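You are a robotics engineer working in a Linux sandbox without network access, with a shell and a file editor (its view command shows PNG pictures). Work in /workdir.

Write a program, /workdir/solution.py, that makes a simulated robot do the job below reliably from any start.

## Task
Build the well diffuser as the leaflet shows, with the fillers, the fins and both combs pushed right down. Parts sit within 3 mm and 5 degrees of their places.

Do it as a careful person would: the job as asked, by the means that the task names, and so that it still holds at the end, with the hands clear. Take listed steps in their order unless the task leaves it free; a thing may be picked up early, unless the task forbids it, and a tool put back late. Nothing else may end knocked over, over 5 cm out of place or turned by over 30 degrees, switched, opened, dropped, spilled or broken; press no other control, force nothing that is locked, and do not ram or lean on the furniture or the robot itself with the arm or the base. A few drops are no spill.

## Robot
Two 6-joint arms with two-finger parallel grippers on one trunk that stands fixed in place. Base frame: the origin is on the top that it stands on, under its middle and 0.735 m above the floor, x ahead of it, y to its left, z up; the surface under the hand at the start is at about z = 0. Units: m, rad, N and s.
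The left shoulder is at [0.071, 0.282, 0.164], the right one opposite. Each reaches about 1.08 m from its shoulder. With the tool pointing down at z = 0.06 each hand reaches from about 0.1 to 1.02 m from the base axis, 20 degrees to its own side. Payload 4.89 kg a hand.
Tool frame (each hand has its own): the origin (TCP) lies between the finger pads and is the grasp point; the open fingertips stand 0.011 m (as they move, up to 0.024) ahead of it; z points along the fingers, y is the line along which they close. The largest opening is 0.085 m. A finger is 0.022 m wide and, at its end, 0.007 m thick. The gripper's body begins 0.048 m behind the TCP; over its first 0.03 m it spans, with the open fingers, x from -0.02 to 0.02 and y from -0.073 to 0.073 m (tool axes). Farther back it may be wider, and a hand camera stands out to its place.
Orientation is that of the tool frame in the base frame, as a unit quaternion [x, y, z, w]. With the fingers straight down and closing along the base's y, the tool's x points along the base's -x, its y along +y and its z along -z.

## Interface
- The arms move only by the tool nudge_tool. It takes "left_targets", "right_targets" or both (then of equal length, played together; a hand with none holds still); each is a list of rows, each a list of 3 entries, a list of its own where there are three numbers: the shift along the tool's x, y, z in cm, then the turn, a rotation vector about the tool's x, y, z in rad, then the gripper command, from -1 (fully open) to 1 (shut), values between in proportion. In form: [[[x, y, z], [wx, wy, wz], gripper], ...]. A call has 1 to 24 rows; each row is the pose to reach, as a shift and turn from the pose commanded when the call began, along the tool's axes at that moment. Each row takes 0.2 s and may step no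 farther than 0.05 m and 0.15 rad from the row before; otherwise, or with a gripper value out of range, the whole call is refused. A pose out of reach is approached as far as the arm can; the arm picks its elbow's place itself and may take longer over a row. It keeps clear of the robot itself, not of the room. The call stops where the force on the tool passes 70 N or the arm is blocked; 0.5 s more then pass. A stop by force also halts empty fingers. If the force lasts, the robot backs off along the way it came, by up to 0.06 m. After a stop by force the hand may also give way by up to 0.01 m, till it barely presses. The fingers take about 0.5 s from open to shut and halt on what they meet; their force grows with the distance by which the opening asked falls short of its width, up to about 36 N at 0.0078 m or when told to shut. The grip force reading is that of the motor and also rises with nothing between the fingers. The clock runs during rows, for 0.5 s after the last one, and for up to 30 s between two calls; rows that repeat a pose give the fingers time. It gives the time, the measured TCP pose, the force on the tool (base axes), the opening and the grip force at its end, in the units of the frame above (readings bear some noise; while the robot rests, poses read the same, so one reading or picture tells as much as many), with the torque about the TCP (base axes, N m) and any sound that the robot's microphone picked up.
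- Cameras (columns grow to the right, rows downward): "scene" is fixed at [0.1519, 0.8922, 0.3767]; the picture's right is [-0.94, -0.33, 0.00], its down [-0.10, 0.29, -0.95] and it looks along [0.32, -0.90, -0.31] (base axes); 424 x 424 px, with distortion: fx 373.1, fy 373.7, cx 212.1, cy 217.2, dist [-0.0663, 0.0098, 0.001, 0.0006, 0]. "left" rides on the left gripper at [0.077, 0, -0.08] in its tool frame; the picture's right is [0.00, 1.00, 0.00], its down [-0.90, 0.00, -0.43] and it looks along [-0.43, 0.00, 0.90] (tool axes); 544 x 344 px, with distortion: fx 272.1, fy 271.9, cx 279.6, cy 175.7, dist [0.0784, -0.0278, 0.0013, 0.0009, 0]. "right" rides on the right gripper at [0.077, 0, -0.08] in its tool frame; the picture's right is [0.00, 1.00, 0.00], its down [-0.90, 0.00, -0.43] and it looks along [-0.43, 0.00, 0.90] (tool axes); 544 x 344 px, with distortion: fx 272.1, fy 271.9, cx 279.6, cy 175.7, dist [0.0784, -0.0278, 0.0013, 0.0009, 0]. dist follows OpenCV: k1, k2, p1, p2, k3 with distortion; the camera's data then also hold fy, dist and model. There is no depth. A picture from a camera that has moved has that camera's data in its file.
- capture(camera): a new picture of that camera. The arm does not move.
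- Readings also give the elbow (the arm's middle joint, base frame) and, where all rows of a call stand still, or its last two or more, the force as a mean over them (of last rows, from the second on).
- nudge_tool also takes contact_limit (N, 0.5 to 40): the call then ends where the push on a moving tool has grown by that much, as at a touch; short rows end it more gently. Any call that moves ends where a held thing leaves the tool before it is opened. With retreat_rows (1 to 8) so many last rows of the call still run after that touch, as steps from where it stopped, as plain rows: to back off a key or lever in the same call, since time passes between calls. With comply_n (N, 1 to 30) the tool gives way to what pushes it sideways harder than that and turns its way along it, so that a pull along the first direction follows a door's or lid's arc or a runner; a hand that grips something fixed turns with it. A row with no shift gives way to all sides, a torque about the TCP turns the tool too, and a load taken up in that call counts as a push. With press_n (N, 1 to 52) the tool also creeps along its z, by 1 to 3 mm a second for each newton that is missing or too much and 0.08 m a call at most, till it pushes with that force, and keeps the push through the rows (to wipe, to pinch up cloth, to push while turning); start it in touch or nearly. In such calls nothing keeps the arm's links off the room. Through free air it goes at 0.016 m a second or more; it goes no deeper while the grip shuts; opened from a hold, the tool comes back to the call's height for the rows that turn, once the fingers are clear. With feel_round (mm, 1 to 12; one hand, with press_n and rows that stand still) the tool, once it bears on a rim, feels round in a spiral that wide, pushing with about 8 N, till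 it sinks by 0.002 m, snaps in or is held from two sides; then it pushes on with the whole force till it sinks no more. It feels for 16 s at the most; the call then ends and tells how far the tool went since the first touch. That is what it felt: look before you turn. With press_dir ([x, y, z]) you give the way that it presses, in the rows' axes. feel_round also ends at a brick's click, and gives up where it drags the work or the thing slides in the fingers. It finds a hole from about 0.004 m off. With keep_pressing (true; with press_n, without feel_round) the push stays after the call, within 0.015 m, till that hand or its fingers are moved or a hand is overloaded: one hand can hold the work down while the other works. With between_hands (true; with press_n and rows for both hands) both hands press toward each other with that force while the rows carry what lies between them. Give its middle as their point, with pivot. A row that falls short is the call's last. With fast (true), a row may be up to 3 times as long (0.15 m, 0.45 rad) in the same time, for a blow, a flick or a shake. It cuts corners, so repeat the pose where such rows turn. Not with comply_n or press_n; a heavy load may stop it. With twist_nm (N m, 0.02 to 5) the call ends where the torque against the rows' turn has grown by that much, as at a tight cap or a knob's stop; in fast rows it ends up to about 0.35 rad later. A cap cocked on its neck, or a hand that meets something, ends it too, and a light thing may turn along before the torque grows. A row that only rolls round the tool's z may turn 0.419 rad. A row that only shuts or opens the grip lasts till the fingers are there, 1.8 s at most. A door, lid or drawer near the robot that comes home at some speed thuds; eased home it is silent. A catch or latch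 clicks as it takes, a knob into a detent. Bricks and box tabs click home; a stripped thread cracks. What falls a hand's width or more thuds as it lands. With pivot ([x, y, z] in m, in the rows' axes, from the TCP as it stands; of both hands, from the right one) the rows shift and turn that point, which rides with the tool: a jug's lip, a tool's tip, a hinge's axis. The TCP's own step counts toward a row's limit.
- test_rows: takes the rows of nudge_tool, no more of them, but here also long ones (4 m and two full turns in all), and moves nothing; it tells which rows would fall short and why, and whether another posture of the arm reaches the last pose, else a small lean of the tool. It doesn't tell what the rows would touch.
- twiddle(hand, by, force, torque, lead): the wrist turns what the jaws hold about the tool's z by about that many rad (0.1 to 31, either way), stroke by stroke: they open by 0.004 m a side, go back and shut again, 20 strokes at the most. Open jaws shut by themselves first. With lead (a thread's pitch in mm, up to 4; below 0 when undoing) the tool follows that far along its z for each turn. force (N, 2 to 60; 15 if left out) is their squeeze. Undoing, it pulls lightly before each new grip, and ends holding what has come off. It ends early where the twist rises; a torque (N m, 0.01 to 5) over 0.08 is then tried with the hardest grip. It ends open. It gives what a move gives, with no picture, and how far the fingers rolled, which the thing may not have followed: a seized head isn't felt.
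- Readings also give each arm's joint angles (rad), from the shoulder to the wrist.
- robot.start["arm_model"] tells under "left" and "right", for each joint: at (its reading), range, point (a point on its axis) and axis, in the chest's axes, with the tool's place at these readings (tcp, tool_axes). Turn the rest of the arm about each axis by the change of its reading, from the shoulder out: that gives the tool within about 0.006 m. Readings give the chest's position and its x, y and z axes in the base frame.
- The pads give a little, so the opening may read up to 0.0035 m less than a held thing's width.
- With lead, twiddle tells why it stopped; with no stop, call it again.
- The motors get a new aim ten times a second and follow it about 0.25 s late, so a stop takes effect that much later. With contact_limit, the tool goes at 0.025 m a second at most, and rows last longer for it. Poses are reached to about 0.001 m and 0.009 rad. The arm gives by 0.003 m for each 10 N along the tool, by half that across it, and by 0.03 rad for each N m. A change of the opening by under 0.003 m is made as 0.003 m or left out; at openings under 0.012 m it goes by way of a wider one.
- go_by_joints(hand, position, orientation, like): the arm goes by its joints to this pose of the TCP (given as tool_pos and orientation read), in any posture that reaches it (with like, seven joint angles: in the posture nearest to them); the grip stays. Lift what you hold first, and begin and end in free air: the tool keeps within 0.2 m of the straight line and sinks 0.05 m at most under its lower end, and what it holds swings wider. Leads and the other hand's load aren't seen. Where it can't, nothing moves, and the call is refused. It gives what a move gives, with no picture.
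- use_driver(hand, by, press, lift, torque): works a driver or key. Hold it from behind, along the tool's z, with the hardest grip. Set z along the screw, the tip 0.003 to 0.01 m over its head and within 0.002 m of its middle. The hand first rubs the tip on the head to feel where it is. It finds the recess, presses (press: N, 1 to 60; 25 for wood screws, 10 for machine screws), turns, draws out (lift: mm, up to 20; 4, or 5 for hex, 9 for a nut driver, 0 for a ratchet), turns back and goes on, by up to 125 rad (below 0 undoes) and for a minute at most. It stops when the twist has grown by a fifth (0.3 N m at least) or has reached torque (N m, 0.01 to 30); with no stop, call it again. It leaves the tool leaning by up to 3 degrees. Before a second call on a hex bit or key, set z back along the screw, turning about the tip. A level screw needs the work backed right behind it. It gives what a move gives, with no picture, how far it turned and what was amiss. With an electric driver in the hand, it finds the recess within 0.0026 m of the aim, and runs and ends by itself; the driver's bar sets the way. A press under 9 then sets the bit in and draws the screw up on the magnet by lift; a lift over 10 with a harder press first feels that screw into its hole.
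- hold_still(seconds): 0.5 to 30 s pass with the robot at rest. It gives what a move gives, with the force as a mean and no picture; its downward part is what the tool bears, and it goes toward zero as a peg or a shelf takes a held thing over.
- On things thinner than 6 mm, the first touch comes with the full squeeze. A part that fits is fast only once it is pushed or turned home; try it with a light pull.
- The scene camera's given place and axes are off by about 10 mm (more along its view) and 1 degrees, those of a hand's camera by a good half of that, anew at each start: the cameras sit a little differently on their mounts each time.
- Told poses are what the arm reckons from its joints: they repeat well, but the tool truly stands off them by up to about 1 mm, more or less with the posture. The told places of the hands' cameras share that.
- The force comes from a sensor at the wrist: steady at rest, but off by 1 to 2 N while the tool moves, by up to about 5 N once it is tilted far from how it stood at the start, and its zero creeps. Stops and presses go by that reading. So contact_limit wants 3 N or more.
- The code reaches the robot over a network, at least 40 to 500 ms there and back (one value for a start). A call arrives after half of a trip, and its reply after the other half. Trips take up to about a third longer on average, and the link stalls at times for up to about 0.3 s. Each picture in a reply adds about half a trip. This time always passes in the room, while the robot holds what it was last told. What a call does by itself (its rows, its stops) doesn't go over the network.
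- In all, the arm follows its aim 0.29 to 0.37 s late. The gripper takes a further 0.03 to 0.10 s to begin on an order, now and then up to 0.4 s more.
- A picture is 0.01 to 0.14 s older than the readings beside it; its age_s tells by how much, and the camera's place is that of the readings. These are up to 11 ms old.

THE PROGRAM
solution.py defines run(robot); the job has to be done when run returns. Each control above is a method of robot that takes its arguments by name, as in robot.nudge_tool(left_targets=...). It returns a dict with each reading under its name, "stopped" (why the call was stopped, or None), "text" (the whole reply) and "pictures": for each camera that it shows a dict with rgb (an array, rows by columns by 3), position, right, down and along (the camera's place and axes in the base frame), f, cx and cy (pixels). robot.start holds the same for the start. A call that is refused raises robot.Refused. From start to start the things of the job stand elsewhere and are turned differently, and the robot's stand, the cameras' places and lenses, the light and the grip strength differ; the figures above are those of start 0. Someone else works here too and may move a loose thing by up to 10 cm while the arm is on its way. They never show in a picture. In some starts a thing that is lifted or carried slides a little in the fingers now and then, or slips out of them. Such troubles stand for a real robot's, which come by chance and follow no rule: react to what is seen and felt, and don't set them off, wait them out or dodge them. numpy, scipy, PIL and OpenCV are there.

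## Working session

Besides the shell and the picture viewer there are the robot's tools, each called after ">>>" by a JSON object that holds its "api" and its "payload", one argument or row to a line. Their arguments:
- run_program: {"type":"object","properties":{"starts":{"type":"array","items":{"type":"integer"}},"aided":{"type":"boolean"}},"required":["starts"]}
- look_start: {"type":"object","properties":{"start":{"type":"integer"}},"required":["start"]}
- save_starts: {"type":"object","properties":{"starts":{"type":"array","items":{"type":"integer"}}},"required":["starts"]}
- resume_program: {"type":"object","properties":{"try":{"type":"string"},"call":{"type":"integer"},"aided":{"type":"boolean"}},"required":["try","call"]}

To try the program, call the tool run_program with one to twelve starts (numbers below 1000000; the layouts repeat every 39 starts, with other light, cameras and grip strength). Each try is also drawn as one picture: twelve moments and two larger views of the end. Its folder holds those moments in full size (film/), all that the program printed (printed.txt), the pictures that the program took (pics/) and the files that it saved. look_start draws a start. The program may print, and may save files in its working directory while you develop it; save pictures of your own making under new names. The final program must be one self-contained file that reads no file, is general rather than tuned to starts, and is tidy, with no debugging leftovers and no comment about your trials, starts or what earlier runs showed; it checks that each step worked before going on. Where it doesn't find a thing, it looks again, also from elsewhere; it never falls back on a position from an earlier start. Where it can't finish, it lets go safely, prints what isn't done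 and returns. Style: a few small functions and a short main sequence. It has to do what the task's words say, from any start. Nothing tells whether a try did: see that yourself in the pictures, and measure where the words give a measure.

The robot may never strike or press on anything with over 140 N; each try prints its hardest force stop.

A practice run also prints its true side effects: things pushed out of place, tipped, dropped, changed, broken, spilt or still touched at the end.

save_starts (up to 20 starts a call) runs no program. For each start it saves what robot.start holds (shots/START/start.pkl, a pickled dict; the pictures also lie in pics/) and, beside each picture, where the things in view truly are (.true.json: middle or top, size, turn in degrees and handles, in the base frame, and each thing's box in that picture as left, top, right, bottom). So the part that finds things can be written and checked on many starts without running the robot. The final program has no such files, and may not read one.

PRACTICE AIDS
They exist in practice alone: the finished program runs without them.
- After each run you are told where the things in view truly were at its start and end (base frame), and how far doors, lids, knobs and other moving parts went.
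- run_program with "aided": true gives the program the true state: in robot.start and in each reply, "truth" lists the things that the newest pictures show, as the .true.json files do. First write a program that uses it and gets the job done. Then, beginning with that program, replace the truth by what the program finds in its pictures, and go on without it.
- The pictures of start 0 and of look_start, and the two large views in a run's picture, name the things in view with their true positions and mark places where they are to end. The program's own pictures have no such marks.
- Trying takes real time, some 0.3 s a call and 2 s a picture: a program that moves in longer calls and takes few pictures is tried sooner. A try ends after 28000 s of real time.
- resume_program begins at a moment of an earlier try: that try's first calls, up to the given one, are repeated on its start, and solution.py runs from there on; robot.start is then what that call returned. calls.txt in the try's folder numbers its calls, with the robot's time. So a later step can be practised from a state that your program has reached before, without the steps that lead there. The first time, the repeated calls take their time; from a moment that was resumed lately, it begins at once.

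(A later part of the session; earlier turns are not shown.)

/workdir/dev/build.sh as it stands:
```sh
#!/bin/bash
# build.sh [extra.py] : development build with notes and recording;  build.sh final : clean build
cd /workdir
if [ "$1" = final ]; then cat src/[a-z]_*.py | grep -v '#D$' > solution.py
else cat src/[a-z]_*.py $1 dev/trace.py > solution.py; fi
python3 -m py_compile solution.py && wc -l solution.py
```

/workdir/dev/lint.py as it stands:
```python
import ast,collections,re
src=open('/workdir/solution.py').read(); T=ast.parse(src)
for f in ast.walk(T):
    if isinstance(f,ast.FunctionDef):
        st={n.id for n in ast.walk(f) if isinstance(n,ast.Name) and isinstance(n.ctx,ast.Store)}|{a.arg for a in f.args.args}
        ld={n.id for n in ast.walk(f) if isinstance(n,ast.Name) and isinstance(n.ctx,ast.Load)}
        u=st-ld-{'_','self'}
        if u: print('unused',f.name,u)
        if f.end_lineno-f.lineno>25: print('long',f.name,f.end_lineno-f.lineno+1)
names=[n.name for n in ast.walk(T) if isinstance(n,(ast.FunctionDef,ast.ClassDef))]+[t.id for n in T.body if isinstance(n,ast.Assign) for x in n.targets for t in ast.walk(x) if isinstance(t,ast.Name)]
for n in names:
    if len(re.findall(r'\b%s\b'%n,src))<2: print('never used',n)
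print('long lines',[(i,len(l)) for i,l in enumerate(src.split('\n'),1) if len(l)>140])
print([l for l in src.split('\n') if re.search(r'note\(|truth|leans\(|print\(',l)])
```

```bash
cd /workdir; dev/build.sh final; python3 dev/lint.py; wc solution.py; sed -n 1,420p solution.py
```

```text
1638 solution.py
long match_edges 30
long gauge 28
long install 32
long lines []
['        print(f"Not finished: {why}. Still to go in:", ", ".join(kind for kind, _ in LEAFLET[len(bench.fitted):]) or "nothing")']
 1638 10026 79046 solution.py
"""Build the well diffuser: five fillers, eight fins and two combs on the grooved board.

The hand cameras find the board and the parts by their colours and edges. Each part is looked at again before
it is gripped, gauged in the hand, fed into its place by touch, pushed home and checked. A part that has been
moved or has fallen is looked for and taken anew. The main sequence is run(), at the end.
"""
from contextlib import suppress
from itertools import islice

import cv2
import numpy as np
from scipy import ndimage
from scipy.optimize import least_squares
from scipy.spatial.transform import Rotation

FULL_OPENING = 0.085
CAMERA_TILT = np.radians(25.5)


# ---------------------------------------------------------------- poses

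def pose(at=(0, 0, 0), turn=(0, 0, 0)):
    """A 4 x 4 pose from a place and a rotation vector."""
    T = np.eye(4)
    T[:3, :3] = Rotation.from_rotvec(turn).as_matrix()
    T[:3, 3] = at
    return T


def flat(x, y, z, yaw):
    return pose((x, y, z), (0, 0, yaw))


def shift(x=0.0, y=0.0, z=0.0):
    return pose((x, y, z))


def inv(T):
    return np.linalg.inv(T)


def apply(T, points):
    return np.asarray(points) @ T[:3, :3].T + T[:3, 3]


def turn_of(T):
    return Rotation.from_matrix(T[:3, :3]).as_rotvec()


def yaw_of(T):
    """Heading of a pose, read from its y axis so that it ignores pitch."""
    return np.arctan2(-T[0, 1], T[1, 1])


def wrap(angle):
    return (angle + np.pi) % (2 * np.pi) - np.pi


def hand_down(at, yaw=0.0, pitch=0.0, roll=0.0):
    """The tool pointing down; at yaw 0 it closes along y with its camera on the -x side."""
    T = pose(at)
    T[:3, :3] = Rotation.from_euler("ZYX", [yaw, np.pi + pitch, -roll]).as_matrix()
    return T


def between(A, B, s):
    T = A @ pose(turn=s * turn_of(inv(A) @ B))
    T[:3, 3] = (1 - s) * A[:3, 3] + s * B[:3, 3]
    return T


CAMERA_MOUNT = pose((0.077, 0, -0.08), (0, -CAMERA_TILT, 0)) @ pose(turn=(0, 0, np.pi / 2))


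# ---------------------------------------------------------------- shapes

CORNERS = np.array([[x, y, z] for x in (-0.5, 0.5) for y in (-0.5, 0.5) for z in (-0.5, 0.5)])


class Box:
    """A block of some size whose middle has some pose."""

    def __init__(self, size, place):
        self.size, self.place = np.array(size, float), place

    def moved(self, T):
        return Box(self.size, T @ self.place)

    def corners(self):
        return apply(self.place, CORNERS * self.size)

    @property
    def height(self):
        return self.corners()[:, 2].max()

    def hides(self, eye, points):
        """Which of the points it covers from the eye."""
        back = inv(self.place)
        eye = apply(back, eye)
        rays = apply(back, points) - eye + 1e-12
        ends = (-self.size / 2 - eye) / rays, (self.size / 2 - eye) / rays
        enter, leave = np.minimum(*ends).max(1), np.maximum(*ends).min(1)
        return (enter < leave) & (enter < 1) & (leave > 0)

    def distance(self, points):
        outside = np.abs(apply(inv(self.place), points)) - self.size / 2
        return np.linalg.norm(np.maximum(outside, 0), axis=-1)

    def edges(self, eye):
        """Its edges that face the eye."""
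        eye = apply(inv(self.place), eye)
        found = []
        for axis in range(3):
            for side in CORNERS[CORNERS[:, axis] < 0] * 2:
                if any(side[k] * eye[k] > self.size[k] / 2 for k in range(3) if k != axis):
                    start = side * self.size / 2
                    found.append(edge(*apply(self.place, [start, start + np.eye(3)[axis] * self.size])))
        return np.vstack(found)


def apart(box, A, B):
    """How far a box's corners lie apart between two poses."""
    return np.linalg.norm(apply(A, CORNERS * box.size) - apply(B, CORNERS * box.size), axis=1).max()


def edge(start, end, brighter=(0, 0, 0), spacing=0.004):
    """Samples of a straight edge: rows of point, direction and, if known, its brighter side."""
    start, end = np.array(start), np.array(end)
    length = np.linalg.norm(end - start)
    n = max(int(length / spacing), 2)
    inset = min(0.002 / length, 0.4)
    points = start + np.linspace(inset, 1 - inset, n)[:, None] * (end - start)
    return np.hstack([points, np.tile((end - start) / length, (n, 1)), np.tile(brighter, (n, 1))])


def finger_boxes(opening):
    boxes = []
    for side in (-1, 1):
        boxes.append(Box((0.024, 0.016, 0.075), shift(0, side * (opening / 2 + 0.0075), -0.0125)))
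        boxes.append(Box((0.036, 0.024, 0.07), shift(0, side * (opening / 2 + 0.014), -0.047)))
        boxes.append(Box((0.04, 0.04, 0.05), shift(0, side * 0.045, -0.06)))
    return boxes


# ---------------------------------------------------------------- pictures

class View:
    """A picture from a hand's camera, in linear light and balanced on the bench top."""

    def __init__(self, picture, mount, opening):
        told = np.eye(4)
        told[:3] = np.column_stack([picture[key] for key in ("right", "down", "along", "position")])
        self.tool = told @ inv(CAMERA_MOUNT)
        self.mount = mount
        self.lens = np.array([[picture["f"], 0, picture["cx"]], [0, picture["fy"], picture["cy"]], [0, 0, 1]])
        self.distortion = np.array(picture["dist"], float)
        self.fingers = [box.moved(self.tool) for box in finger_boxes(opening)]
        light = (picture["rgb"].astype(np.float32) / 255) ** GAMMA + 1e-3
        red, green, blue = cv2.split(np.log(cv2.blur(light, (3, 3))))
        tint = np.dstack([red - green, blue - green, green])
        self.white = bench_tint(tint)
        self.warm, self.cool, self.bright = cv2.split(tint - self.white)
        self.light = cv2.GaussianBlur(light / np.exp(self.white[2] + (*self.white[:1], 0, self.white[1])), (0, 0), 0.6)
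        self.light = self.light.astype(np.float32)

    @property
    def camera(self):
        return self.tool @ self.mount

    @property
    def eye(self):
        return self.camera[:3, 3]

    def project(self, points):
        seen = apply(inv(self.camera), points)
        x, y = np.moveaxis(seen[..., :2] / np.maximum(seen[..., 2:], 1e-3), -1, 0)
        k1, k2, p1, p2, k3 = self.distortion
        r = np.minimum(x * x + y * y, 2.0)
        gain = 1 + r * (k1 + r * (k2 + r * k3))
        gain = gain + 2 * p1 * np.clip(y, -2, 2) + 2 * p2 * np.clip(x, -2, 2)
        bent = np.stack([x * gain + p2 * r, y * gain + p1 * r], -1)
        return np.clip(bent * np.diag(self.lens)[:2] + self.lens[:2, 2], -1e4, 1e4)

    def ground(self, pixel, height):
        """Where a pixel's ray meets a level plane."""
        x, y = cv2.undistortPoints(np.array([[pixel]], float), self.lens, self.distortion)[0, 0]
        ray = self.camera[:3, :3] @ (x, y, 1)
        return self.eye + ray * (height - self.eye[2]) / min(ray[2], -1e-3)

    def inside(self, pixels, margin=2):
        return np.all((pixels > margin) & (pixels < np.array(self.warm.shape[::-1]) - 1 - margin), -1)

    def covered(self, boxes):
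        """Mask of the pixels that these boxes take up."""
        mask = np.zeros(self.warm.shape, np.uint8)
        for box in boxes:
            points = apply(box.place, LATTICE * box.size)
            points = points[apply(inv(self.camera), points)[:, 2] > 0.01]
            if len(points) > 2:
                cv2.fillConvexPoly(mask, cv2.convexHull(self.project(points).round().astype(np.int32)), 1)
        return mask > 0

    def wood(self, kind):
        """Mask of the pixels that have the colour of a kind of wood."""
        warm, cool, bright = self.warm, self.cool, self.bright
        rules = {
            "beech": lambda: (warm > 0.3) & (warm < 0.62) & (cool < -0.7 * warm) & (cool > -1.5 * warm) & (bright > -1.5),
            "yellow": lambda: (warm > 0.55) & (warm < 1.15) & (cool < -1.1) & (bright > -3),
            "red": lambda: (warm > 1.1) & (cool > -0.75 * warm),
            "walnut": lambda: (warm > 0.45) & (warm < 1.15) & (cool < -0.15) & (cool > -1.1 * warm) & (bright < -1.5),
            "ply": lambda: (warm > 0.1) & (warm < 0.55) & (cool < -0.18) & (cool < -1.25 * warm),
            "ply top": lambda: (warm > 0.1) & (warm < 0.36) & (cool < -0.16) & (bright > -1.1),
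            "any": lambda: (warm > 0.1) & (cool < -0.16),
        }
        return rules[kind]()


LATTICE = np.stack(np.meshgrid(*[np.linspace(-0.5, 0.5, 5)] * 3), -1).reshape(-1, 3)
GAMMA = 2.2


def bench_tint(tint):
    """The commonest pale, nearly grey colour of a picture."""
    pale = tint[(np.abs(tint[..., 0]) < 0.3) & (np.abs(tint[..., 1] + 0.15) < 0.35) & (tint[..., 2] > -2.2)]
    return np.median(pale, 0) if len(pale) else np.zeros(3, np.float32)


def sample(image, pixels, outside=0.0):
    pixels = pixels.astype(np.float32)
    return cv2.remap(image, pixels[..., 0], pixels[..., 1], cv2.INTER_LINEAR, borderValue=(outside,) * 4)


def locate(view, evidence, boxes, near, reach, yaws, cell, rim=0.008):
    """Slide and turn the outline of upright boxes over a mask; gives the best match and its pose."""
    corners = [box.corners() for box in boxes]
    top = max(c[:, 2].max() for c in corners)
    eye = view.eye - (*near[:2], 0)
    outlines = []
    for yaw in yaws:
        turned = apply(flat(0, 0, 0, yaw), np.array(corners))
        outlines.append(eye[:2] + (turned - eye)[..., :2] * (top - eye[2]) / (turned[..., 2:] - eye[2]))
    half, slack = int((np.abs(outlines).max() + rim) / cell) + 2, int(reach / cell)
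    ticks = np.arange(-half - slack, half + slack + 1) * cell
    grid = np.dstack([*np.meshgrid(near[0] + ticks, near[1] + ticks), np.full((len(ticks),) * 2, top)])
    chart = sample(evidence, view.project(grid), 0.5)
    disc = cv2.getStructuringElement(cv2.MORPH_ELLIPSE, (2 * round(rim / cell) + 1,) * 2)
    best = -1.0, None
    for yaw, outline in zip(yaws, outlines):
        body = np.zeros((2 * half + 1,) * 2, np.uint8)
        for points in outline:
            cv2.fillConvexPoly(body, cv2.convexHull(((points / cell + half) * 16).astype(np.int32)), 1, shift=4)
        ring = cv2.dilate(body, disc) - body
        stencil = (body / body.sum() - 0.8 * ring / ring.sum()).astype(np.float32)
        _, score, _, (column, row) = cv2.minMaxLoc(cv2.matchTemplate(chart, stencil, cv2.TM_CCORR))
        if score > best[0]:
            best = score, flat(near[0] + (column - slack) * cell, near[1] + (row - slack) * cell, 0, yaw)
    return best


def match_edges(view, samples, place, others, reach):
    """For each visible edge sample, the edge found across it in the picture."""
    points = apply(place, samples[:, :3])
    pixels = view.project(points)
    visible = view.inside(pixels, 3)
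    for box in [*view.fingers, *others]:
        visible &= ~box.hides(view.eye, points)
    samples, points, pixels = samples[visible], points[visible], pixels[visible]
    if len(samples) == 0:
        return np.zeros((0, 3)), np.zeros((0, 2)), np.zeros((0, 2)), 0
    along, brighter = (view.project(points + 1e-3 * samples[:, k:k + 3] @ place[:3, :3].T) - pixels for k in (3, 6))
    along /= np.linalg.norm(along, axis=1, keepdims=True) + 1e-9
    across = along[:, ::-1] * (1, -1)
    sign = np.sign(np.sum(across * brighter, 1).round(6))[:, None]
    steps = np.arange(-reach - 1, reach + 1.1, 0.5)
    line = pixels[:, None] + steps[:, None] * across[:, None]
    profile = np.mean([sample(view.light, line + k * along[:, None]) for k in (-1, 0, 1)], 0)
    slope = (profile[:, 2:] - profile[:, :-2])
    level = profile.mean(1, keepdims=True)
    strength = np.linalg.norm(slope / (level + 0.3 * level.mean(2, keepdims=True)), axis=2)
    contrast = np.linalg.norm(slope / (profile[:, 2:] + profile[:, :-2] + 0.02), axis=2)
    contrast *= slope[..., 1] * sign >= 0
    peaks = (strength[:, 1:-1] >= strength[:, :-2]) & (strength[:, 1:-1] > strength[:, 2:])
    merit = peaks * contrast[:, 1:-1] * np.exp(-0.5 * (steps[2:-2] / reach) ** 2)
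    rows, k = np.arange(len(samples)), merit.argmax(1)
    before, at, after = (strength[rows, k + j] for j in range(3))
    offset = steps[k + 2] + 0.25 * (before - after) / np.minimum(before - 2 * at + after, -1e-9)
    found = pixels + offset[:, None] * across
    good = (merit[rows, k] > 0.04) & view.inside(found)
    return samples[good, :3], found[good], across[good], len(samples)


def align(views, edges, others, unpack, spread, reaches):
    """Adjust some parameters until a thing's edges lie on those in the pictures.

    unpack turns the parameters into the thing's pose, spread is how far each may plausibly go.
    Gives the pose, the share of edge samples that fit, and how well each parameter is fixed."""
    spread = np.array(spread)
    x = np.zeros(len(spread))

    def misfit(x):
        place = unpack(x * spread)
        return np.concatenate([np.sum((view.project(apply(place, points)) - found) * across, 1)
                               for view, (points, found, across, _) in zip(views, matches)] + [0.3 * x])

    for reach in reaches:
        place = unpack(x * spread)
        matches = [match_edges(view, edges(apply(inv(place), view.eye)), place, others(place), reach) for view in views]
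        fit = least_squares(misfit, x, loss="cauchy", f_scale=max(reach / 5, 0.4), diff_step=None, max_nfev=15)
        x = fit.x
    share = np.sum(np.abs(fit.fun[:-len(x)]) < 0.8) / max(sum(match[3] for match in matches), 20)
    return unpack(x * spread), share, spread * np.sqrt(np.diag(np.linalg.pinv(fit.jac.T @ fit.jac)))


# ---------------------------------------------------------------- the board

BOARD = Box((0.276, 0.152, 0.018), shift(z=0.009))
BOARD_TOP = 0.018
PITCH = 0.034
GROOVE_WIDTH, GROOVE_LENGTH, GROOVE_FLOOR = 0.0048, 0.131, 0.008
GROOVES = (np.arange(8) - 3.5) * PITCH
HALF_TURN = np.radians(np.arange(0, 180, 4.0))


def groove_edges(x):
    found = []
    for side in (-1, 1):
        wall, end = x + side * GROOVE_WIDTH / 2, side * GROOVE_LENGTH / 2
        found.append(edge((wall, -0.062, BOARD_TOP), (wall, 0.062, BOARD_TOP), (side, 0, 0), 0.008))
        found.append(edge((x - 0.002, end, BOARD_TOP), (x + 0.002, end, BOARD_TOP), (0, side, 0), 0.0013))
    return np.vstack(found)


def assembly_model(fitted):
    """The edges of the board with some parts in it as seen from an eye, and what may hide them when it lies at a pose."""
    plates = [part for part in fitted if part.thin]
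    grooves = [groove_edges(x) for x in GROOVES if not any(abs(part.place[0, 3] - x) < 0.001 for part in plates)]
    cores = [Box(part.size - 0.0005, part.place) for part in fitted] + dowels(np.eye(4))

    def edges(eye):
        found = [BOARD.edges(eye), *grooves]
        for part in plates:
            samples = part.edges(eye)
            found.append(samples[~part.in_notch(apply(inv(part.place), samples[:, :3]))])
        found = np.vstack(found)
        return found[found[:, 2] > BOARD_TOP - 1e-6]

    return edges, lambda place: [box.moved(place) for box in cores]


def dowels(board):
    return [Box((0.009, 0.009, 0.013), board @ shift(well * PITCH, y, 0.0255))
            for well in (-3, -1, 0, 1, 3) for y in (-0.03, 0.03)]


def blobs(view, mask, height, least):
    """Middle and radius, on a level plane, of the patches of a mask that are big enough."""
    labels, _ = ndimage.label(mask)
    for k, window in enumerate(ndimage.find_objects(labels)):
        if np.sum(labels[window] == k + 1) > 30:
            rows, columns = window
            ends = np.array([view.ground((c, r), height) for c in (columns.start, columns.stop) for r in (rows.start, rows.stop)])
            radius = np.linalg.norm(ends - ends.mean(0), axis=1).max()
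            if least < radius < 0.5:
                yield ends.mean(0), radius


def evidence(view, kind, hidden=()):
    return np.where(view.covered([*view.fingers, *hidden]), 0.5, view.wood(kind)).astype(np.float32)


def calibrate(views, board, fitted):
    """Where the camera really sits on the hand, and the board, from several views of the board."""
    mount = views[-1].mount

    def unpack(x):
        for view in views:
            view.mount = mount @ pose(x[3:6], x[6:])
        return board @ flat(x[0], x[1], 0, x[2])

    spread = [0.02, 0.02, 0.05] + [0.005, 0.005, 0.03] + [0.005] * 3
    return align(views, *assembly_model(fitted), unpack, spread, (10, 7, 4, 2, 2))


def fit_board(view, guess, fitted, hidden, spread, reaches):
    """The best fit of the board's edges from a guess, or from a little beside it; gives the share that fits and the pose."""
    edges, cores = assembly_model(fitted)
    fits = []
    for x, y in ((0, 0), (-0.004, 0), (0.004, 0), (0, -0.003), (0, 0.003)):
        place, share, _ = align([view], edges, lambda place: [*cores(place), *hidden],
                                lambda change: guess @ shift(x, y) @ pose(change[:3], change[3:]), spread, reaches)
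        fits.append((share, place))
        if share > 0.78:
            break
    return max(fits, key=lambda fit: fit[0])


# ---------------------------------------------------------------- the parts

KINDS = {  # size (long side first, then the gripped one), wood, height of the middle as laid out
    "low filler": ((0.1, 0.029, 0.024), "yellow", 0.012),
    "middling filler": ((0.1, 0.029, 0.036), "red", 0.018),
    "high filler": ((0.1, 0.029, 0.048), "walnut", 0.024),
    "fin": ((0.13, 0.004, 0.074), "ply", 0.045),
    "comb": ((0.266, 0.006, 0.064), "walnut", 0.040),
}
ROWS = {"fin": (8, 0.028, (0.08, 0.23, 0.026)), "comb": (2, 0.036, (0.16, 0.064, 0.026))}  # count, spacing, stand


class Part(Box):
    def __init__(self, kind, place):
        super().__init__(KINDS[kind][0], place)
        self.kind, self.wood, self.thin = kind, KINDS[kind][1], kind in ROWS

    def moved(self, T):
        return Part(self.kind, T @ self.place)

    def showing(self):
        """The box and the colour that tell it from above; fins stand so close that only their tops do."""
        if self.kind == "fin":
            return Box((*self.size[:2], 0), self.place @ shift(z=self.size[2] / 2)), "ply top"
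```

```bash
cd /workdir; sed -n 420,860p solution.py
```

```text
            return Box((*self.size[:2], 0), self.place @ shift(z=self.size[2] / 2)), "ply top"
        return self, self.wood

    def in_notch(self, points):
        """Which of some points, given in its own frame, lie where the wood is cut away."""
        x, z = points[..., 0], points[..., 2]
        if self.kind == "fin":
            return (np.abs(np.abs(x) - 0.054) < 0.0045) & (z > 0.005)
        if self.kind == "comb":
            return (np.abs(x % PITCH - PITCH / 2) < 0.0035) & (z < 0)
        return np.zeros(x.shape, bool)

    def cuts(self):
        """Points in its notches or holes, in its own frame."""
        if self.kind == "fin":
            return np.array([(x, 0, z) for x in (-0.054, 0.054) for z in (0.012, 0.022, 0.032)])
        if self.kind == "comb":
            return np.array([(x, 0, z) for x in GROOVES for z in (-0.008, -0.02)])
        return np.array([(x, 0, -self.size[2] / 2) for x in (-0.03, 0.03)])

    def outline(self, eye):
        """Samples of all its outer edges, in its own frame."""
        samples = Box(self.size, np.eye(4)).edges(eye)
        return samples[~self.in_notch(samples[:, :3])]

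    def own_edges(self, eye):
        """The edges that show well, in its own frame: of a thin part those along its top and, from the side, its uprights."""
        if not self.thin:
            return self.outline(eye)
        x, y, z = self.size / 2
        runs = [(-0.048, 0.048), (-x, -0.0594), (0.0594, x)] if self.kind == "fin" else [(-x, x)]
        sides = [edge((a, s * y, z), (b, s * y, z), spacing=0.003) for a, b in runs for s in (-1, 1)]
        return np.vstack(sides + [self.uprights(eye)] * int(abs(eye[1]) > 0.025))

    def uprights(self, eye):
        """The ends of a thin part and the walls of its notches."""
        x, y, z = self.size / 2
        face = np.sign(eye[1]) * y
        if self.kind == "fin":
            walls = [(notch + wall, face, 0.008, 0.031) for notch in (-0.054, 0.054) for wall in (-0.0034, 0.0034)]
        else:
            walls = [(slot + wall, face, -0.026, -0.002) for slot in GROOVES for wall in (-0.0024, 0.0024)]
        ends = [(s * x, -face if s * eye[0] > x else face, -z, z) for s in (-1, 1)]
        return np.vstack([edge((at, aside, low), (at, aside, high), spacing=0.003) for at, aside, low, high in walls + ends])


def fit_pose(views, edges, place, spread, others, reaches):
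    """Refine a pose on some pictures; spread gives the freedom along and about its own axes."""
    return align(views, edges, lambda _: others, lambda x: place @ pose(x[:3], x[3:]), spread, reaches)


LEVEL = (0.01, 0.01, 1e-6, 1e-6, 1e-6, 0.1)


def standing(kind, count):
    """One filler, or a row of fins or combs, as laid out about the origin."""
    spacing = ROWS[kind][1] if kind in ROWS else 0
    return [Part(kind, shift(0, (k - (count - 1) / 2) * spacing, KINDS[kind][2])) for k in range(count)]


def locate_parts(view, parts, near, reach, yaws, hidden):
    """Match a group of standing parts, given about the origin, to a picture near some place."""
    mask, boxes = evidence(view, parts[0].showing()[1], hidden), [part.showing()[0] for part in parts]
    _, place = locate(view, mask, boxes, near, reach, yaws, 0.002)
    yaws = yaw_of(place) + np.radians(np.arange(-4, 4.1, 1))
    return locate(view, mask, boxes, place[:2, 3], 0.006, yaws, 0.001)


def sightings(view, kind, count, hidden):
    """Scored guesses at where a kind of part stands in a picture."""
    parts = standing(kind, count)
    mask = view.wood(parts[0].wood) & ~view.covered([*view.fingers, *hidden])
    mask = ndimage.binary_closing(ndimage.binary_opening(mask, iterations=2 - parts[0].thin), iterations=3)
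    length = parts[0].size[0]
    for near, radius in blobs(view, mask, KINDS[kind][2], 0.25 * length):
        yield locate_parts(view, parts, near, max(radius - 0.4 * length, 0.03) + 0.03 * parts[0].thin, HALF_TURN, hidden)


def locate_one(view, part, hidden):
    """Match one standing part to a picture, close to where it is thought to be."""
    alone = part.moved(inv(flat(*part.place[:2, 3], 0, yaw_of(part.place))))
    box, wood = alone.showing()
    yaws = yaw_of(part.place) + np.radians(np.arange(-6, 6.1, 0.5 if part.thin else 2))
    reach, rim = {"fin": (0.012, 0.005), "comb": (0.016, 0.005)}.get(part.kind, (0.025, 0.008))
    score, place = locate(view, evidence(view, wood, hidden), [box], part.place[:2, 3], reach, yaws, 0.0008, rim)
    return score, place @ alone.place


def best_shift(view, part, samples, alongs, ups=(0,), pitches=(0,), stiffness=2):
    """Of many shifts and turns of a part in its own plane, the one that puts these edges where the picture has some."""
    light = np.log(view.light + 0.04)
    light[view.covered(view.fingers)] = np.nan
    pixels = view.project(apply(part.place, samples[:, :3]))
    along = view.project(apply(part.place, samples[:, :3] + 1e-3 * samples[:, 3:6])) - pixels
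    across = 1.2 * along[:, ::-1] * (1, -1) / np.linalg.norm(along, axis=1, keepdims=True)
    moves = np.array([(x, 0, z) for x in alongs for z in ups])
    best = -np.inf, part.place
    for pitch in pitches:
        turned = pose(turn=(0, pitch, 0))
        pixels = view.project(apply(part.place, apply(turned, samples[:, :3]) + moves[:, None]))
        step = np.nan_to_num(sample(light, pixels + across, np.nan) - sample(light, pixels - across, np.nan))
        contrast = 1 - 1 / (1 + np.linalg.norm(step, axis=2) / 0.4)
        scores = contrast.mean(1) - np.abs(moves) @ (stiffness, 0, 5) - 0.3 * abs(pitch)
        if scores.max() > best[0]:
            best = scores.max(), part.place @ shift(*moves[scores.argmax()]) @ turned
    return best[1]


def ends_fit(view, part, place, others):
    """Whether a picture from the side shows a thin part's ends and notches where a pose has them."""
    share = fit_pose([view], part.uprights, place, [1e-6] * 6, others, (2,))[1]
    return share > 0.47


def fit_standing(above, beside, part, hidden, others):
    """The pose of a loose part from close by, or None if it is not about where it was."""
    score, place = locate_one(above, part, hidden)
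    if part.thin:
        place = place @ shift(-(inv(part.place) @ place)[0, 3])
        samples = part.uprights(apply(inv(place), beside.eye))
        samples = samples[~np.any([box.hides(beside.eye, apply(place, samples[:, :3])) for box in others], 0)]
        place = best_shift(beside, Part(part.kind, place), samples, np.arange(-0.03, 0.03, 0.0004), stiffness=1)
    views, reaches = ([above, beside], (3, 2, 2)) if part.thin else ([above], (6, 4, 2, 2))
    place, share, loose = fit_pose(views, part.own_edges, place, LEVEL, others, reaches)
    good = share > 0.55 and loose[0] < 0.002 and (ends_fit(beside, part, place, others) if part.thin else score > 0.5)
    return place if good else None


def seated(above, beside, part, others):
    """Whether two pictures show a thin part level in its place; a fin may lean in its groove, but not perch on its end."""
    def fit(pitch):
        guess = leaning @ pose((0, 0, abs(pitch) * part.size[0] / 2), (0, pitch, 0))
        return fit_pose([above, beside], part.own_edges, guess, (0.005, 0.002, 0.003, 0.03, 0.03, 0.01), others, (3, 2, 2))

    score, top = locate_one(above, part, [])
    foot = shift(z=-part.size[2] / 2)
    leaning = part.place @ foot @ pose(turn=(-(inv(part.place) @ top)[1, 3] / part.size[2], 0, 0)) @ inv(foot)
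    place, share, _ = fit(0)
    ends = apply(inv(part.place) @ place, [(s * part.size[0] / 2, 0, 0) for s in (-1, 1)])
    if np.abs(ends[:, 2]).max() > 0.03 * part.size[0]:
        return False
    if part.kind == "comb":  # the fins hide its slots, but also fix it lengthwise
        return score > 0.45 and share > 0.55
    perched = any(fit(pitch)[1] > share + 0.1 for pitch in (-0.077, 0.077))
    return not perched and abs(ends[:, 0].mean()) < 0.003 and ends_fit(beside, part, place, others)


def fit_held(view, held):
    """The pose in the hand of a filler that may have slid."""
    part = held.moved(view.tool)
    place = best_shift(view, part, part.outline(apply(inv(part.place), view.eye)), np.arange(-0.008, 0.008, 0.0006),
                       np.arange(-0.009, 0.003, 0.0006), np.arange(-0.15, 0.151, 0.01))
    place = fit_pose([view], part.outline, place, (0.002, 0.0002, 0.002, 1e-6, 0.02, 1e-6), [], (2, 2, 2))[0]
    return Part(held.kind, inv(view.tool) @ place)


def fit_end(view, held):
    """The pose in the hand of a comb, set lengthwise by the end that the camera looks down on."""
    part = held.moved(view.tool)
    x, y, z = part.size / 2 * np.sign(apply(inv(part.place), view.eye))
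    rims = np.vstack([edge((x, -y, height), (x, y, height), spacing=0.001) for height in (-z, z)])
    place = best_shift(view, part, rims, np.arange(-30, 31) * 1e-4, stiffness=15)
    return Part(held.kind, inv(view.tool) @ place)


def home(kind, x=0.0, y=0.0):
    """A part's pose in the board's frame."""
    foot = GROOVE_FLOOR if kind == "fin" else BOARD_TOP
    return flat(x, y, foot + KINDS[kind][0][2] / 2, 0 if kind == "comb" else np.pi / 2)


LEAFLET = [(kind, home(kind, side * well * PITCH)) for kind, well in (("low filler", 3), ("middling filler", 1)) for side in (-1, 1)]
LEAFLET += [("high filler", home("high filler"))]
LEAFLET += [("fin", home("fin", x)) for x in GROOVES]
LEAFLET += [("comb", home("comb", y=side * 0.054)) for side in (-1, 1)]


# ---------------------------------------------------------------- a part that has fallen

UPSIDE_DOWN = pose(turn=(np.pi, 0, 0))


def unexplained(view, wood, known):
    """Per pixel, how much its colour speaks for or against a stray part of this wood."""
    own = view.wood(wood)
    gain = np.where(own, 1, -1).astype(np.float32)
    for box in known:
        area = ndimage.binary_dilation(view.covered([box]), iterations=2)
        gain[area] = np.clip(gain[area], -0.3, 0.1 if own[area].sum() > 0.45 * area.sum() else 0.4)
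    gain[view.covered(view.fingers)] = 0
    return cv2.GaussianBlur(gain, (0, 0), 1.5)


def cover(views, gains, size, turns, spots):
    """For many poses of a block, how well its faces cover the unexplained wood in all pictures."""
    steps = [(np.arange(n) + 0.5) / n - 0.5 for n in np.minimum(size // 0.01 + 1, 7)]
    total = 0
    for axis in range(3):
        face = np.stack(np.meshgrid(*steps[:axis], [0.5], *steps[axis + 1:]), -1).reshape(-1, 3) * size @ turns.transpose(0, 2, 1)
        for view, gain in zip(views, gains):
            facing = np.sum(turns[:, :, axis] * (view.eye - spots), 1) / np.linalg.norm(view.eye - spots, axis=1) ** 3 * view.eye[2] ** 2
            points = spots[:, None] + np.sign(facing)[:, None, None] * face
            total += sample(gain, view.project(points)).mean(1) * np.abs(facing) * size.min() / size[axis]
    return total / len(views)


def best_cover(views, gains, size, near, reach, chance):
    """Breed poses of a block about some spot towards the one that covers best."""
    n = 3000
    rolls = np.where(chance.random(n) < 0.6, chance.integers(2, size=n) * np.pi / 2, chance.uniform(0, np.pi, n))
    turns = Rotation.from_euler("ZX", np.column_stack([chance.uniform(0, np.pi, n), rolls])).as_matrix()
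    spots = chance.uniform((-reach, -reach, -0.1), (reach, reach, 0.1), (n, 3)) + (*near[:2], 0)
    levers = np.array([0.03, 0.4 * size[0], 0.4 * size[0]])
    for stride in np.geomspace(0.02, 0.0015, 20):
        spots[:, 2] = np.maximum(spots[:, 2], np.abs(turns[:, 2]) @ size / 2)
        scores = cover(views, gains, size, turns, spots) - 0.3 * np.linalg.norm(spots[:, :2] - near[:2], axis=1) - spots[:, 2]
        parents = np.repeat(np.argsort(-scores)[:40], 12)
        noise = stride * chance.normal(size=(2, len(parents), 3)) * chance.random((2, len(parents), 3))
        noise[:, 0] = 0
        spots = spots[parents] + np.einsum("nij,nj->ni", turns[parents], noise[0] * (size[0] / 0.08, 1, 1))
        turns = turns[parents] @ Rotation.from_rotvec(noise[1] / levers).as_matrix()
    return pose(spots[0], Rotation.from_matrix(turns[0]).as_rotvec())


def cut_contrast(views, part, hidden):
    """How clearly a part's notches or holes show where they should; a middling value if no picture can tell."""
    points = part.cuts()
    contrasts = []
    for view in views:
        eye = apply(inv(part.place), view.eye)
        if (abs(eye[1]) if part.thin else -eye[2]) > 0.5 * np.linalg.norm(eye):
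            light = np.log(view.light + 0.002)
            light[view.covered([*view.fingers, *hidden])] = np.nan
            left, cut, right = sample(light, view.project(apply(part.place, [points + (x, 0, 0) for x in (-0.008, 0, 0.008)])), np.nan)
            contrasts += [*np.minimum(np.linalg.norm(cut - left, axis=1), np.linalg.norm(cut - right, axis=1))]
    contrasts = np.array(contrasts)[np.isfinite(contrasts)]
    return np.median(contrasts) if len(contrasts) else 0.4


def right_way_up(views, part, hidden=()):
    ways = [part, Part(part.kind, part.place @ UPSIDE_DOWN)]
    return max(ways, key=lambda way: cut_contrast(views, way, hidden))


def laid_flat(part):
    """A part that lies about flat on the bench top, set quite flat."""
    axis = np.abs(part.place[2, :3]).argmax()
    if np.abs(part.corners()[:, 2] - part.size[axis] / 2).max() > part.size[axis] / 2 + 0.004:
        return part
    up = part.place[:3, axis] * np.sign(part.place[2, axis])
    place = pose(turn=np.cross(up, (0, 0, 1))) @ part.place
    place[:3, 3] = *part.place[:2, 3], part.size[axis] / 2
    return Part(part.kind, place)


def locate_stray(views, kind, known, near, likely):
    """A part in any pose near a spot or at some likely ones, and how sure that is."""
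    def fit(guess):
        place, share, _ = fit_pose(views, part.outline, guess, [0.005] * 3 + [0.1] * 3, cores, (6, 4, 2, 2))
        covering = cover(views, gains, part.size, place[None, :3, :3], place[None, :3, 3])[0]
        solid = rigid if part.thin and abs(place[2, 1]) < 0.3 else rigid + slotted
        clash = sum(np.mean(box.distance(apply(place, LATTICE * part.size * 0.8)) == 0) for box in solid)
        return share + 0.5 * min(covering, 0.6) - 2 * clash, place

    part, chance = Part(kind, np.eye(4)), np.random.default_rng(len(views))
    gains = [unexplained(view, part.wood, known) for view in views]
    cores = [Box(box.size - 0.003, box.place) for box in known]
    rigid = [box for box in known if isinstance(box, Part) and {box.kind, kind} != {"fin", "comb"}]  # those two interlock
    slotted = [Box(box.size - 0.006, box.place) for box in known if not isinstance(box, Part)]  # they take upright plates only
    guesses = [place for place in likely if np.linalg.norm(place[:2, 3] - near[:2]) < 0.2]
    guesses += [best_cover(views, gains, part.size, near, reach, chance) for reach in (0.06, 0.1, 0.15, 0.25)]
    best = max(map(fit, guesses), key=lambda found: found[0])
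    rolls = [pose(turn=(k * np.pi / 4, 0, 0)) for k in (1, 2, 3)]
    slides = [shift(x, 0, z) for x, z in ((-0.02, 0), (0.02, 0), (-0.01, 0), (0.01, 0), (0, -0.006), (0, 0.006), (0, 0))]
    for change in slides if part.thin else rolls:
        best = max(best, fit(best[1] @ change), key=lambda found: found[0])
    return right_way_up(views, laid_flat(Part(kind, best[1]))), best[0]


# ---------------------------------------------------------------- one arm

WRIST_OFFSET = 0.134
TRAVEL_HEIGHT = 0.2
HIGH = 0.42
GIVE = 0.00042  # how far the aim runs ahead of the hand for each newton of a push


class Stuck(Exception):
    """The job cannot go on."""


class Dropped(Exception):
    """A part has left the fingers of the arm that is given."""


class Arm:
    def __init__(self, robot, side):
        self.robot, self.side = robot, side
        self.base = np.array(robot.start["arm_model"][side]["point"][0][:2])
        self.out = np.sign(self.base[1])
        self.mount, self.calibrated = CAMERA_MOUNT, False
        self.opening = FULL_OPENING
        self.bias = np.zeros(3)
        self.parked = None
        self.holding = None  # the opening on the part in the hand
        self.read(robot.start)
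        self.aim = self.tool  # the pose last commanded, from which rows count

    def read(self, reply):
        def get(name):
            return np.array(reply[f"{self.side}_{name}"], float)

        self.tool = pose(get("tool_pos") + self.bias, Rotation.from_quat(get("orientation")).as_rotvec())
        self.force, self.torque, self.width = get("ft_force"), get("torque"), float(get("grip_width"))
        self.stopped = reply["stopped"] or "out of reach" in reply.get("text", "")
        if self.stopped:
            self.aim = self.tool
        if self.holding and (self.width < self.holding - 0.002 or "left the tool" in reply["text"]):
            self.holding = None
            raise Dropped(self)

    def unfold(self):
        """Bring an arm that starts bent over backwards, or with its wrist flipped, into the usual posture."""
        model = self.robot.start["arm_model"][self.side]
        start, tool = np.array(model["at"]), self.tool
        if start[5] > 0 and abs(wrap(self.heading(tool) + self.out * start[0])) < 0.5:
            return
        points = np.add(model["point"], self.robot.start["chest position"])
        upright = start[0], -0.5, 0, 1.0, 0.5, np.pi / 2, 0
        turned = min(start[0], 0), *upright[1:]
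        for angles in np.vstack([np.linspace(start, upright, 4)[1:], np.linspace(upright, turned, 4)[1:]]):
            T = tool
            for point, axis, change in reversed([*zip(points, np.array(model["axis"]), angles - start)]):
                T = pose(point, change * axis) @ pose(-point) @ T
            with suppress(self.robot.Refused):
                at, turn = T[:3, 3].tolist(), Rotation.from_matrix(T[:3, :3]).as_quat().tolist()
                self.read(self.robot.go_by_joints(hand=self.side, position=at, orientation=turn, like=angles.tolist()))
        self.aim = self.tool
        self.move(self.facing(self.heading(self.tool), 0.4, HIGH))

    def look(self):
        view = View(self.robot.capture(camera=self.side)["pictures"][self.side], self.mount, self.width)
        self.bias += 0.5 * (view.tool[:3, 3] - self.tool[:3, 3])
        self.tool = view.tool
        return view

    def rows(self, poses):
        grip = float(np.clip(1 - 2 * self.opening / FULL_OPENING, -1, 1))
        rows, last = [], np.zeros(3)
        for T in poses:
            step = inv(self.aim) @ T
            turn = turn_of(step)
            if np.linalg.norm(turn - last) > np.pi:
                turn *= 1 - 2 * np.pi / np.linalg.norm(turn)
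            rows.append([(100 * step[:3, 3]).tolist(), turn.tolist(), grip])
            last = turn
        return {f"{self.side}_targets": rows}

    def move(self, *goals, pace=0.04, **options):
        """Go straight through some poses; False if the arm was stopped or fell short."""
        poses, last = [], self.aim
        for goal in goals:
            step = inv(last) @ goal
            n = int(max(np.linalg.norm(step[:3, 3]) / pace, np.linalg.norm(turn_of(step)) / 0.13)) + 1
            poses += [between(last, goal, (k + 1) / n) for k in range(n)]
            last = goal
        self.parked = None
        while poses:
            turns = [np.linalg.norm(turn_of(inv(self.aim) @ T)) for T in poses[:24]]
            n = next((k for k, turn in enumerate(turns) if turn > 2.5), len(turns))
            rows, self.aim, poses = self.rows(poses[:n]), poses[n - 1], poses[n:]
            self.read(self.robot.nudge_tool(**rows, **options))
            miss = inv(self.tool) @ self.aim
            if self.stopped or np.linalg.norm(miss[:3, 3]) > 0.015 or np.linalg.norm(turn_of(miss)) > 0.05:
                return False
        return True

    def settle(self, goal, via=()):
        """Go to a pose in free air, and correct the landing as far as the arm's steps allow; False if it fell short."""
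        if not self.move(*via, goal, pace=0.01):
            return False
        for _ in range(3):
            slip, turn = (self.tool - goal)[:3, 3], turn_of(self.tool @ inv(goal))
            slip, turn = slip * (np.abs(slip) > 0.00065), turn * (np.abs(turn) > 0.0055)
            if not slip.any() and not turn.any():
                break
            aim = pose(turn=0.6 * turn) @ self.aim
            aim[:3, 3] = self.aim[:3, 3] + 0.6 * slip
            self.aim = aim
            self.move(goal)
        return True

    def push(self, force, stroke=None, **options):
        """Press straight down with some force, on the spot or along a level stroke, then ease off; whether something bore it."""
        poses = [self.aim] * 6 + ([] if stroke is None else [pose(s * stroke) @ self.aim for s in np.linspace(0, 1, 16)])
        self.read(self.robot.nudge_tool(**self.rows(poses), press_n=force, press_dir=(-self.aim[2, :3]).tolist(), **options))
        reached, felt = self.tool, np.clip(self.force[2], 0, force)
        self.aim = raised(reached, -GIVE * felt)
        self.move(raised(reached, -0.001))
        return felt > force / 2

    def fingers(self, opening, **options):
        self.opening, self.holding = opening, None
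        self.move(self.aim, **options)

    def grip(self, width):
        """Shut the fingers; whether they hold something of that width."""
        self.fingers(0)
        if -0.002 < self.width - width < 0.0015:
            self.holding = self.width
        return self.holding is not None

    def heading(self, T):
        """Direction of the arm's plane with the tool at T."""
        wrist = apply(T, (0, 0, -0.242))[:2] - self.base
        return np.arctan2(wrist[1], wrist[0]) + self.out * np.arcsin(min(WRIST_OFFSET / np.linalg.norm(wrist), 1))

    def facing(self, heading, ahead, height):
        """The upright tool pose that has the arm's plane in that direction."""
        at = apply(flat(*self.base, 0, heading), (ahead, -self.out * WRIST_OFFSET, height))
        return hand_down(at, heading)

    def shoulder(self, heading):
        """Where the shoulder's housing hangs, low over the bench."""
        return apply(flat(*self.base, 0, heading), (0, -self.out * 0.138, 0))[:2]

    def route(self, goal, height, start=None):
        """Waypoints up to a height, over and round the arm's own foot, and down to the goal."""
        start = self.aim if start is None else start
        ends = [lifted(T, height) for T in (start, goal)]
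        yaws = [self.heading(T) + wrap(yaw_of(T) - self.heading(T)) for T in (start, goal)]
        tilts = [flat(0, 0, 0, -yaw_of(T)) @ T for T in ends]
        a, b = (complex(*(T[:2, 3] - self.base)) for T in ends)
        way = []
        for s in np.linspace(0, 1, min(int(max(abs(b - a) / 0.12, abs(yaws[1] - yaws[0]) / 0.5)), 5) + 2):
            spot = (1 - s) * a + s * b
            if abs(np.angle(b) - np.angle(a)) > 1.5:
                spot = abs(spot) * np.exp(1j * ((1 - s) * np.angle(a) + s * np.angle(b)))
            if 0 < s < 1:
                spot *= max(1, 0.32 / abs(spot))
            T = flat(0, 0, 0, (1 - s) * yaws[0] + s * yaws[1]) @ between(*tilts, s)
```

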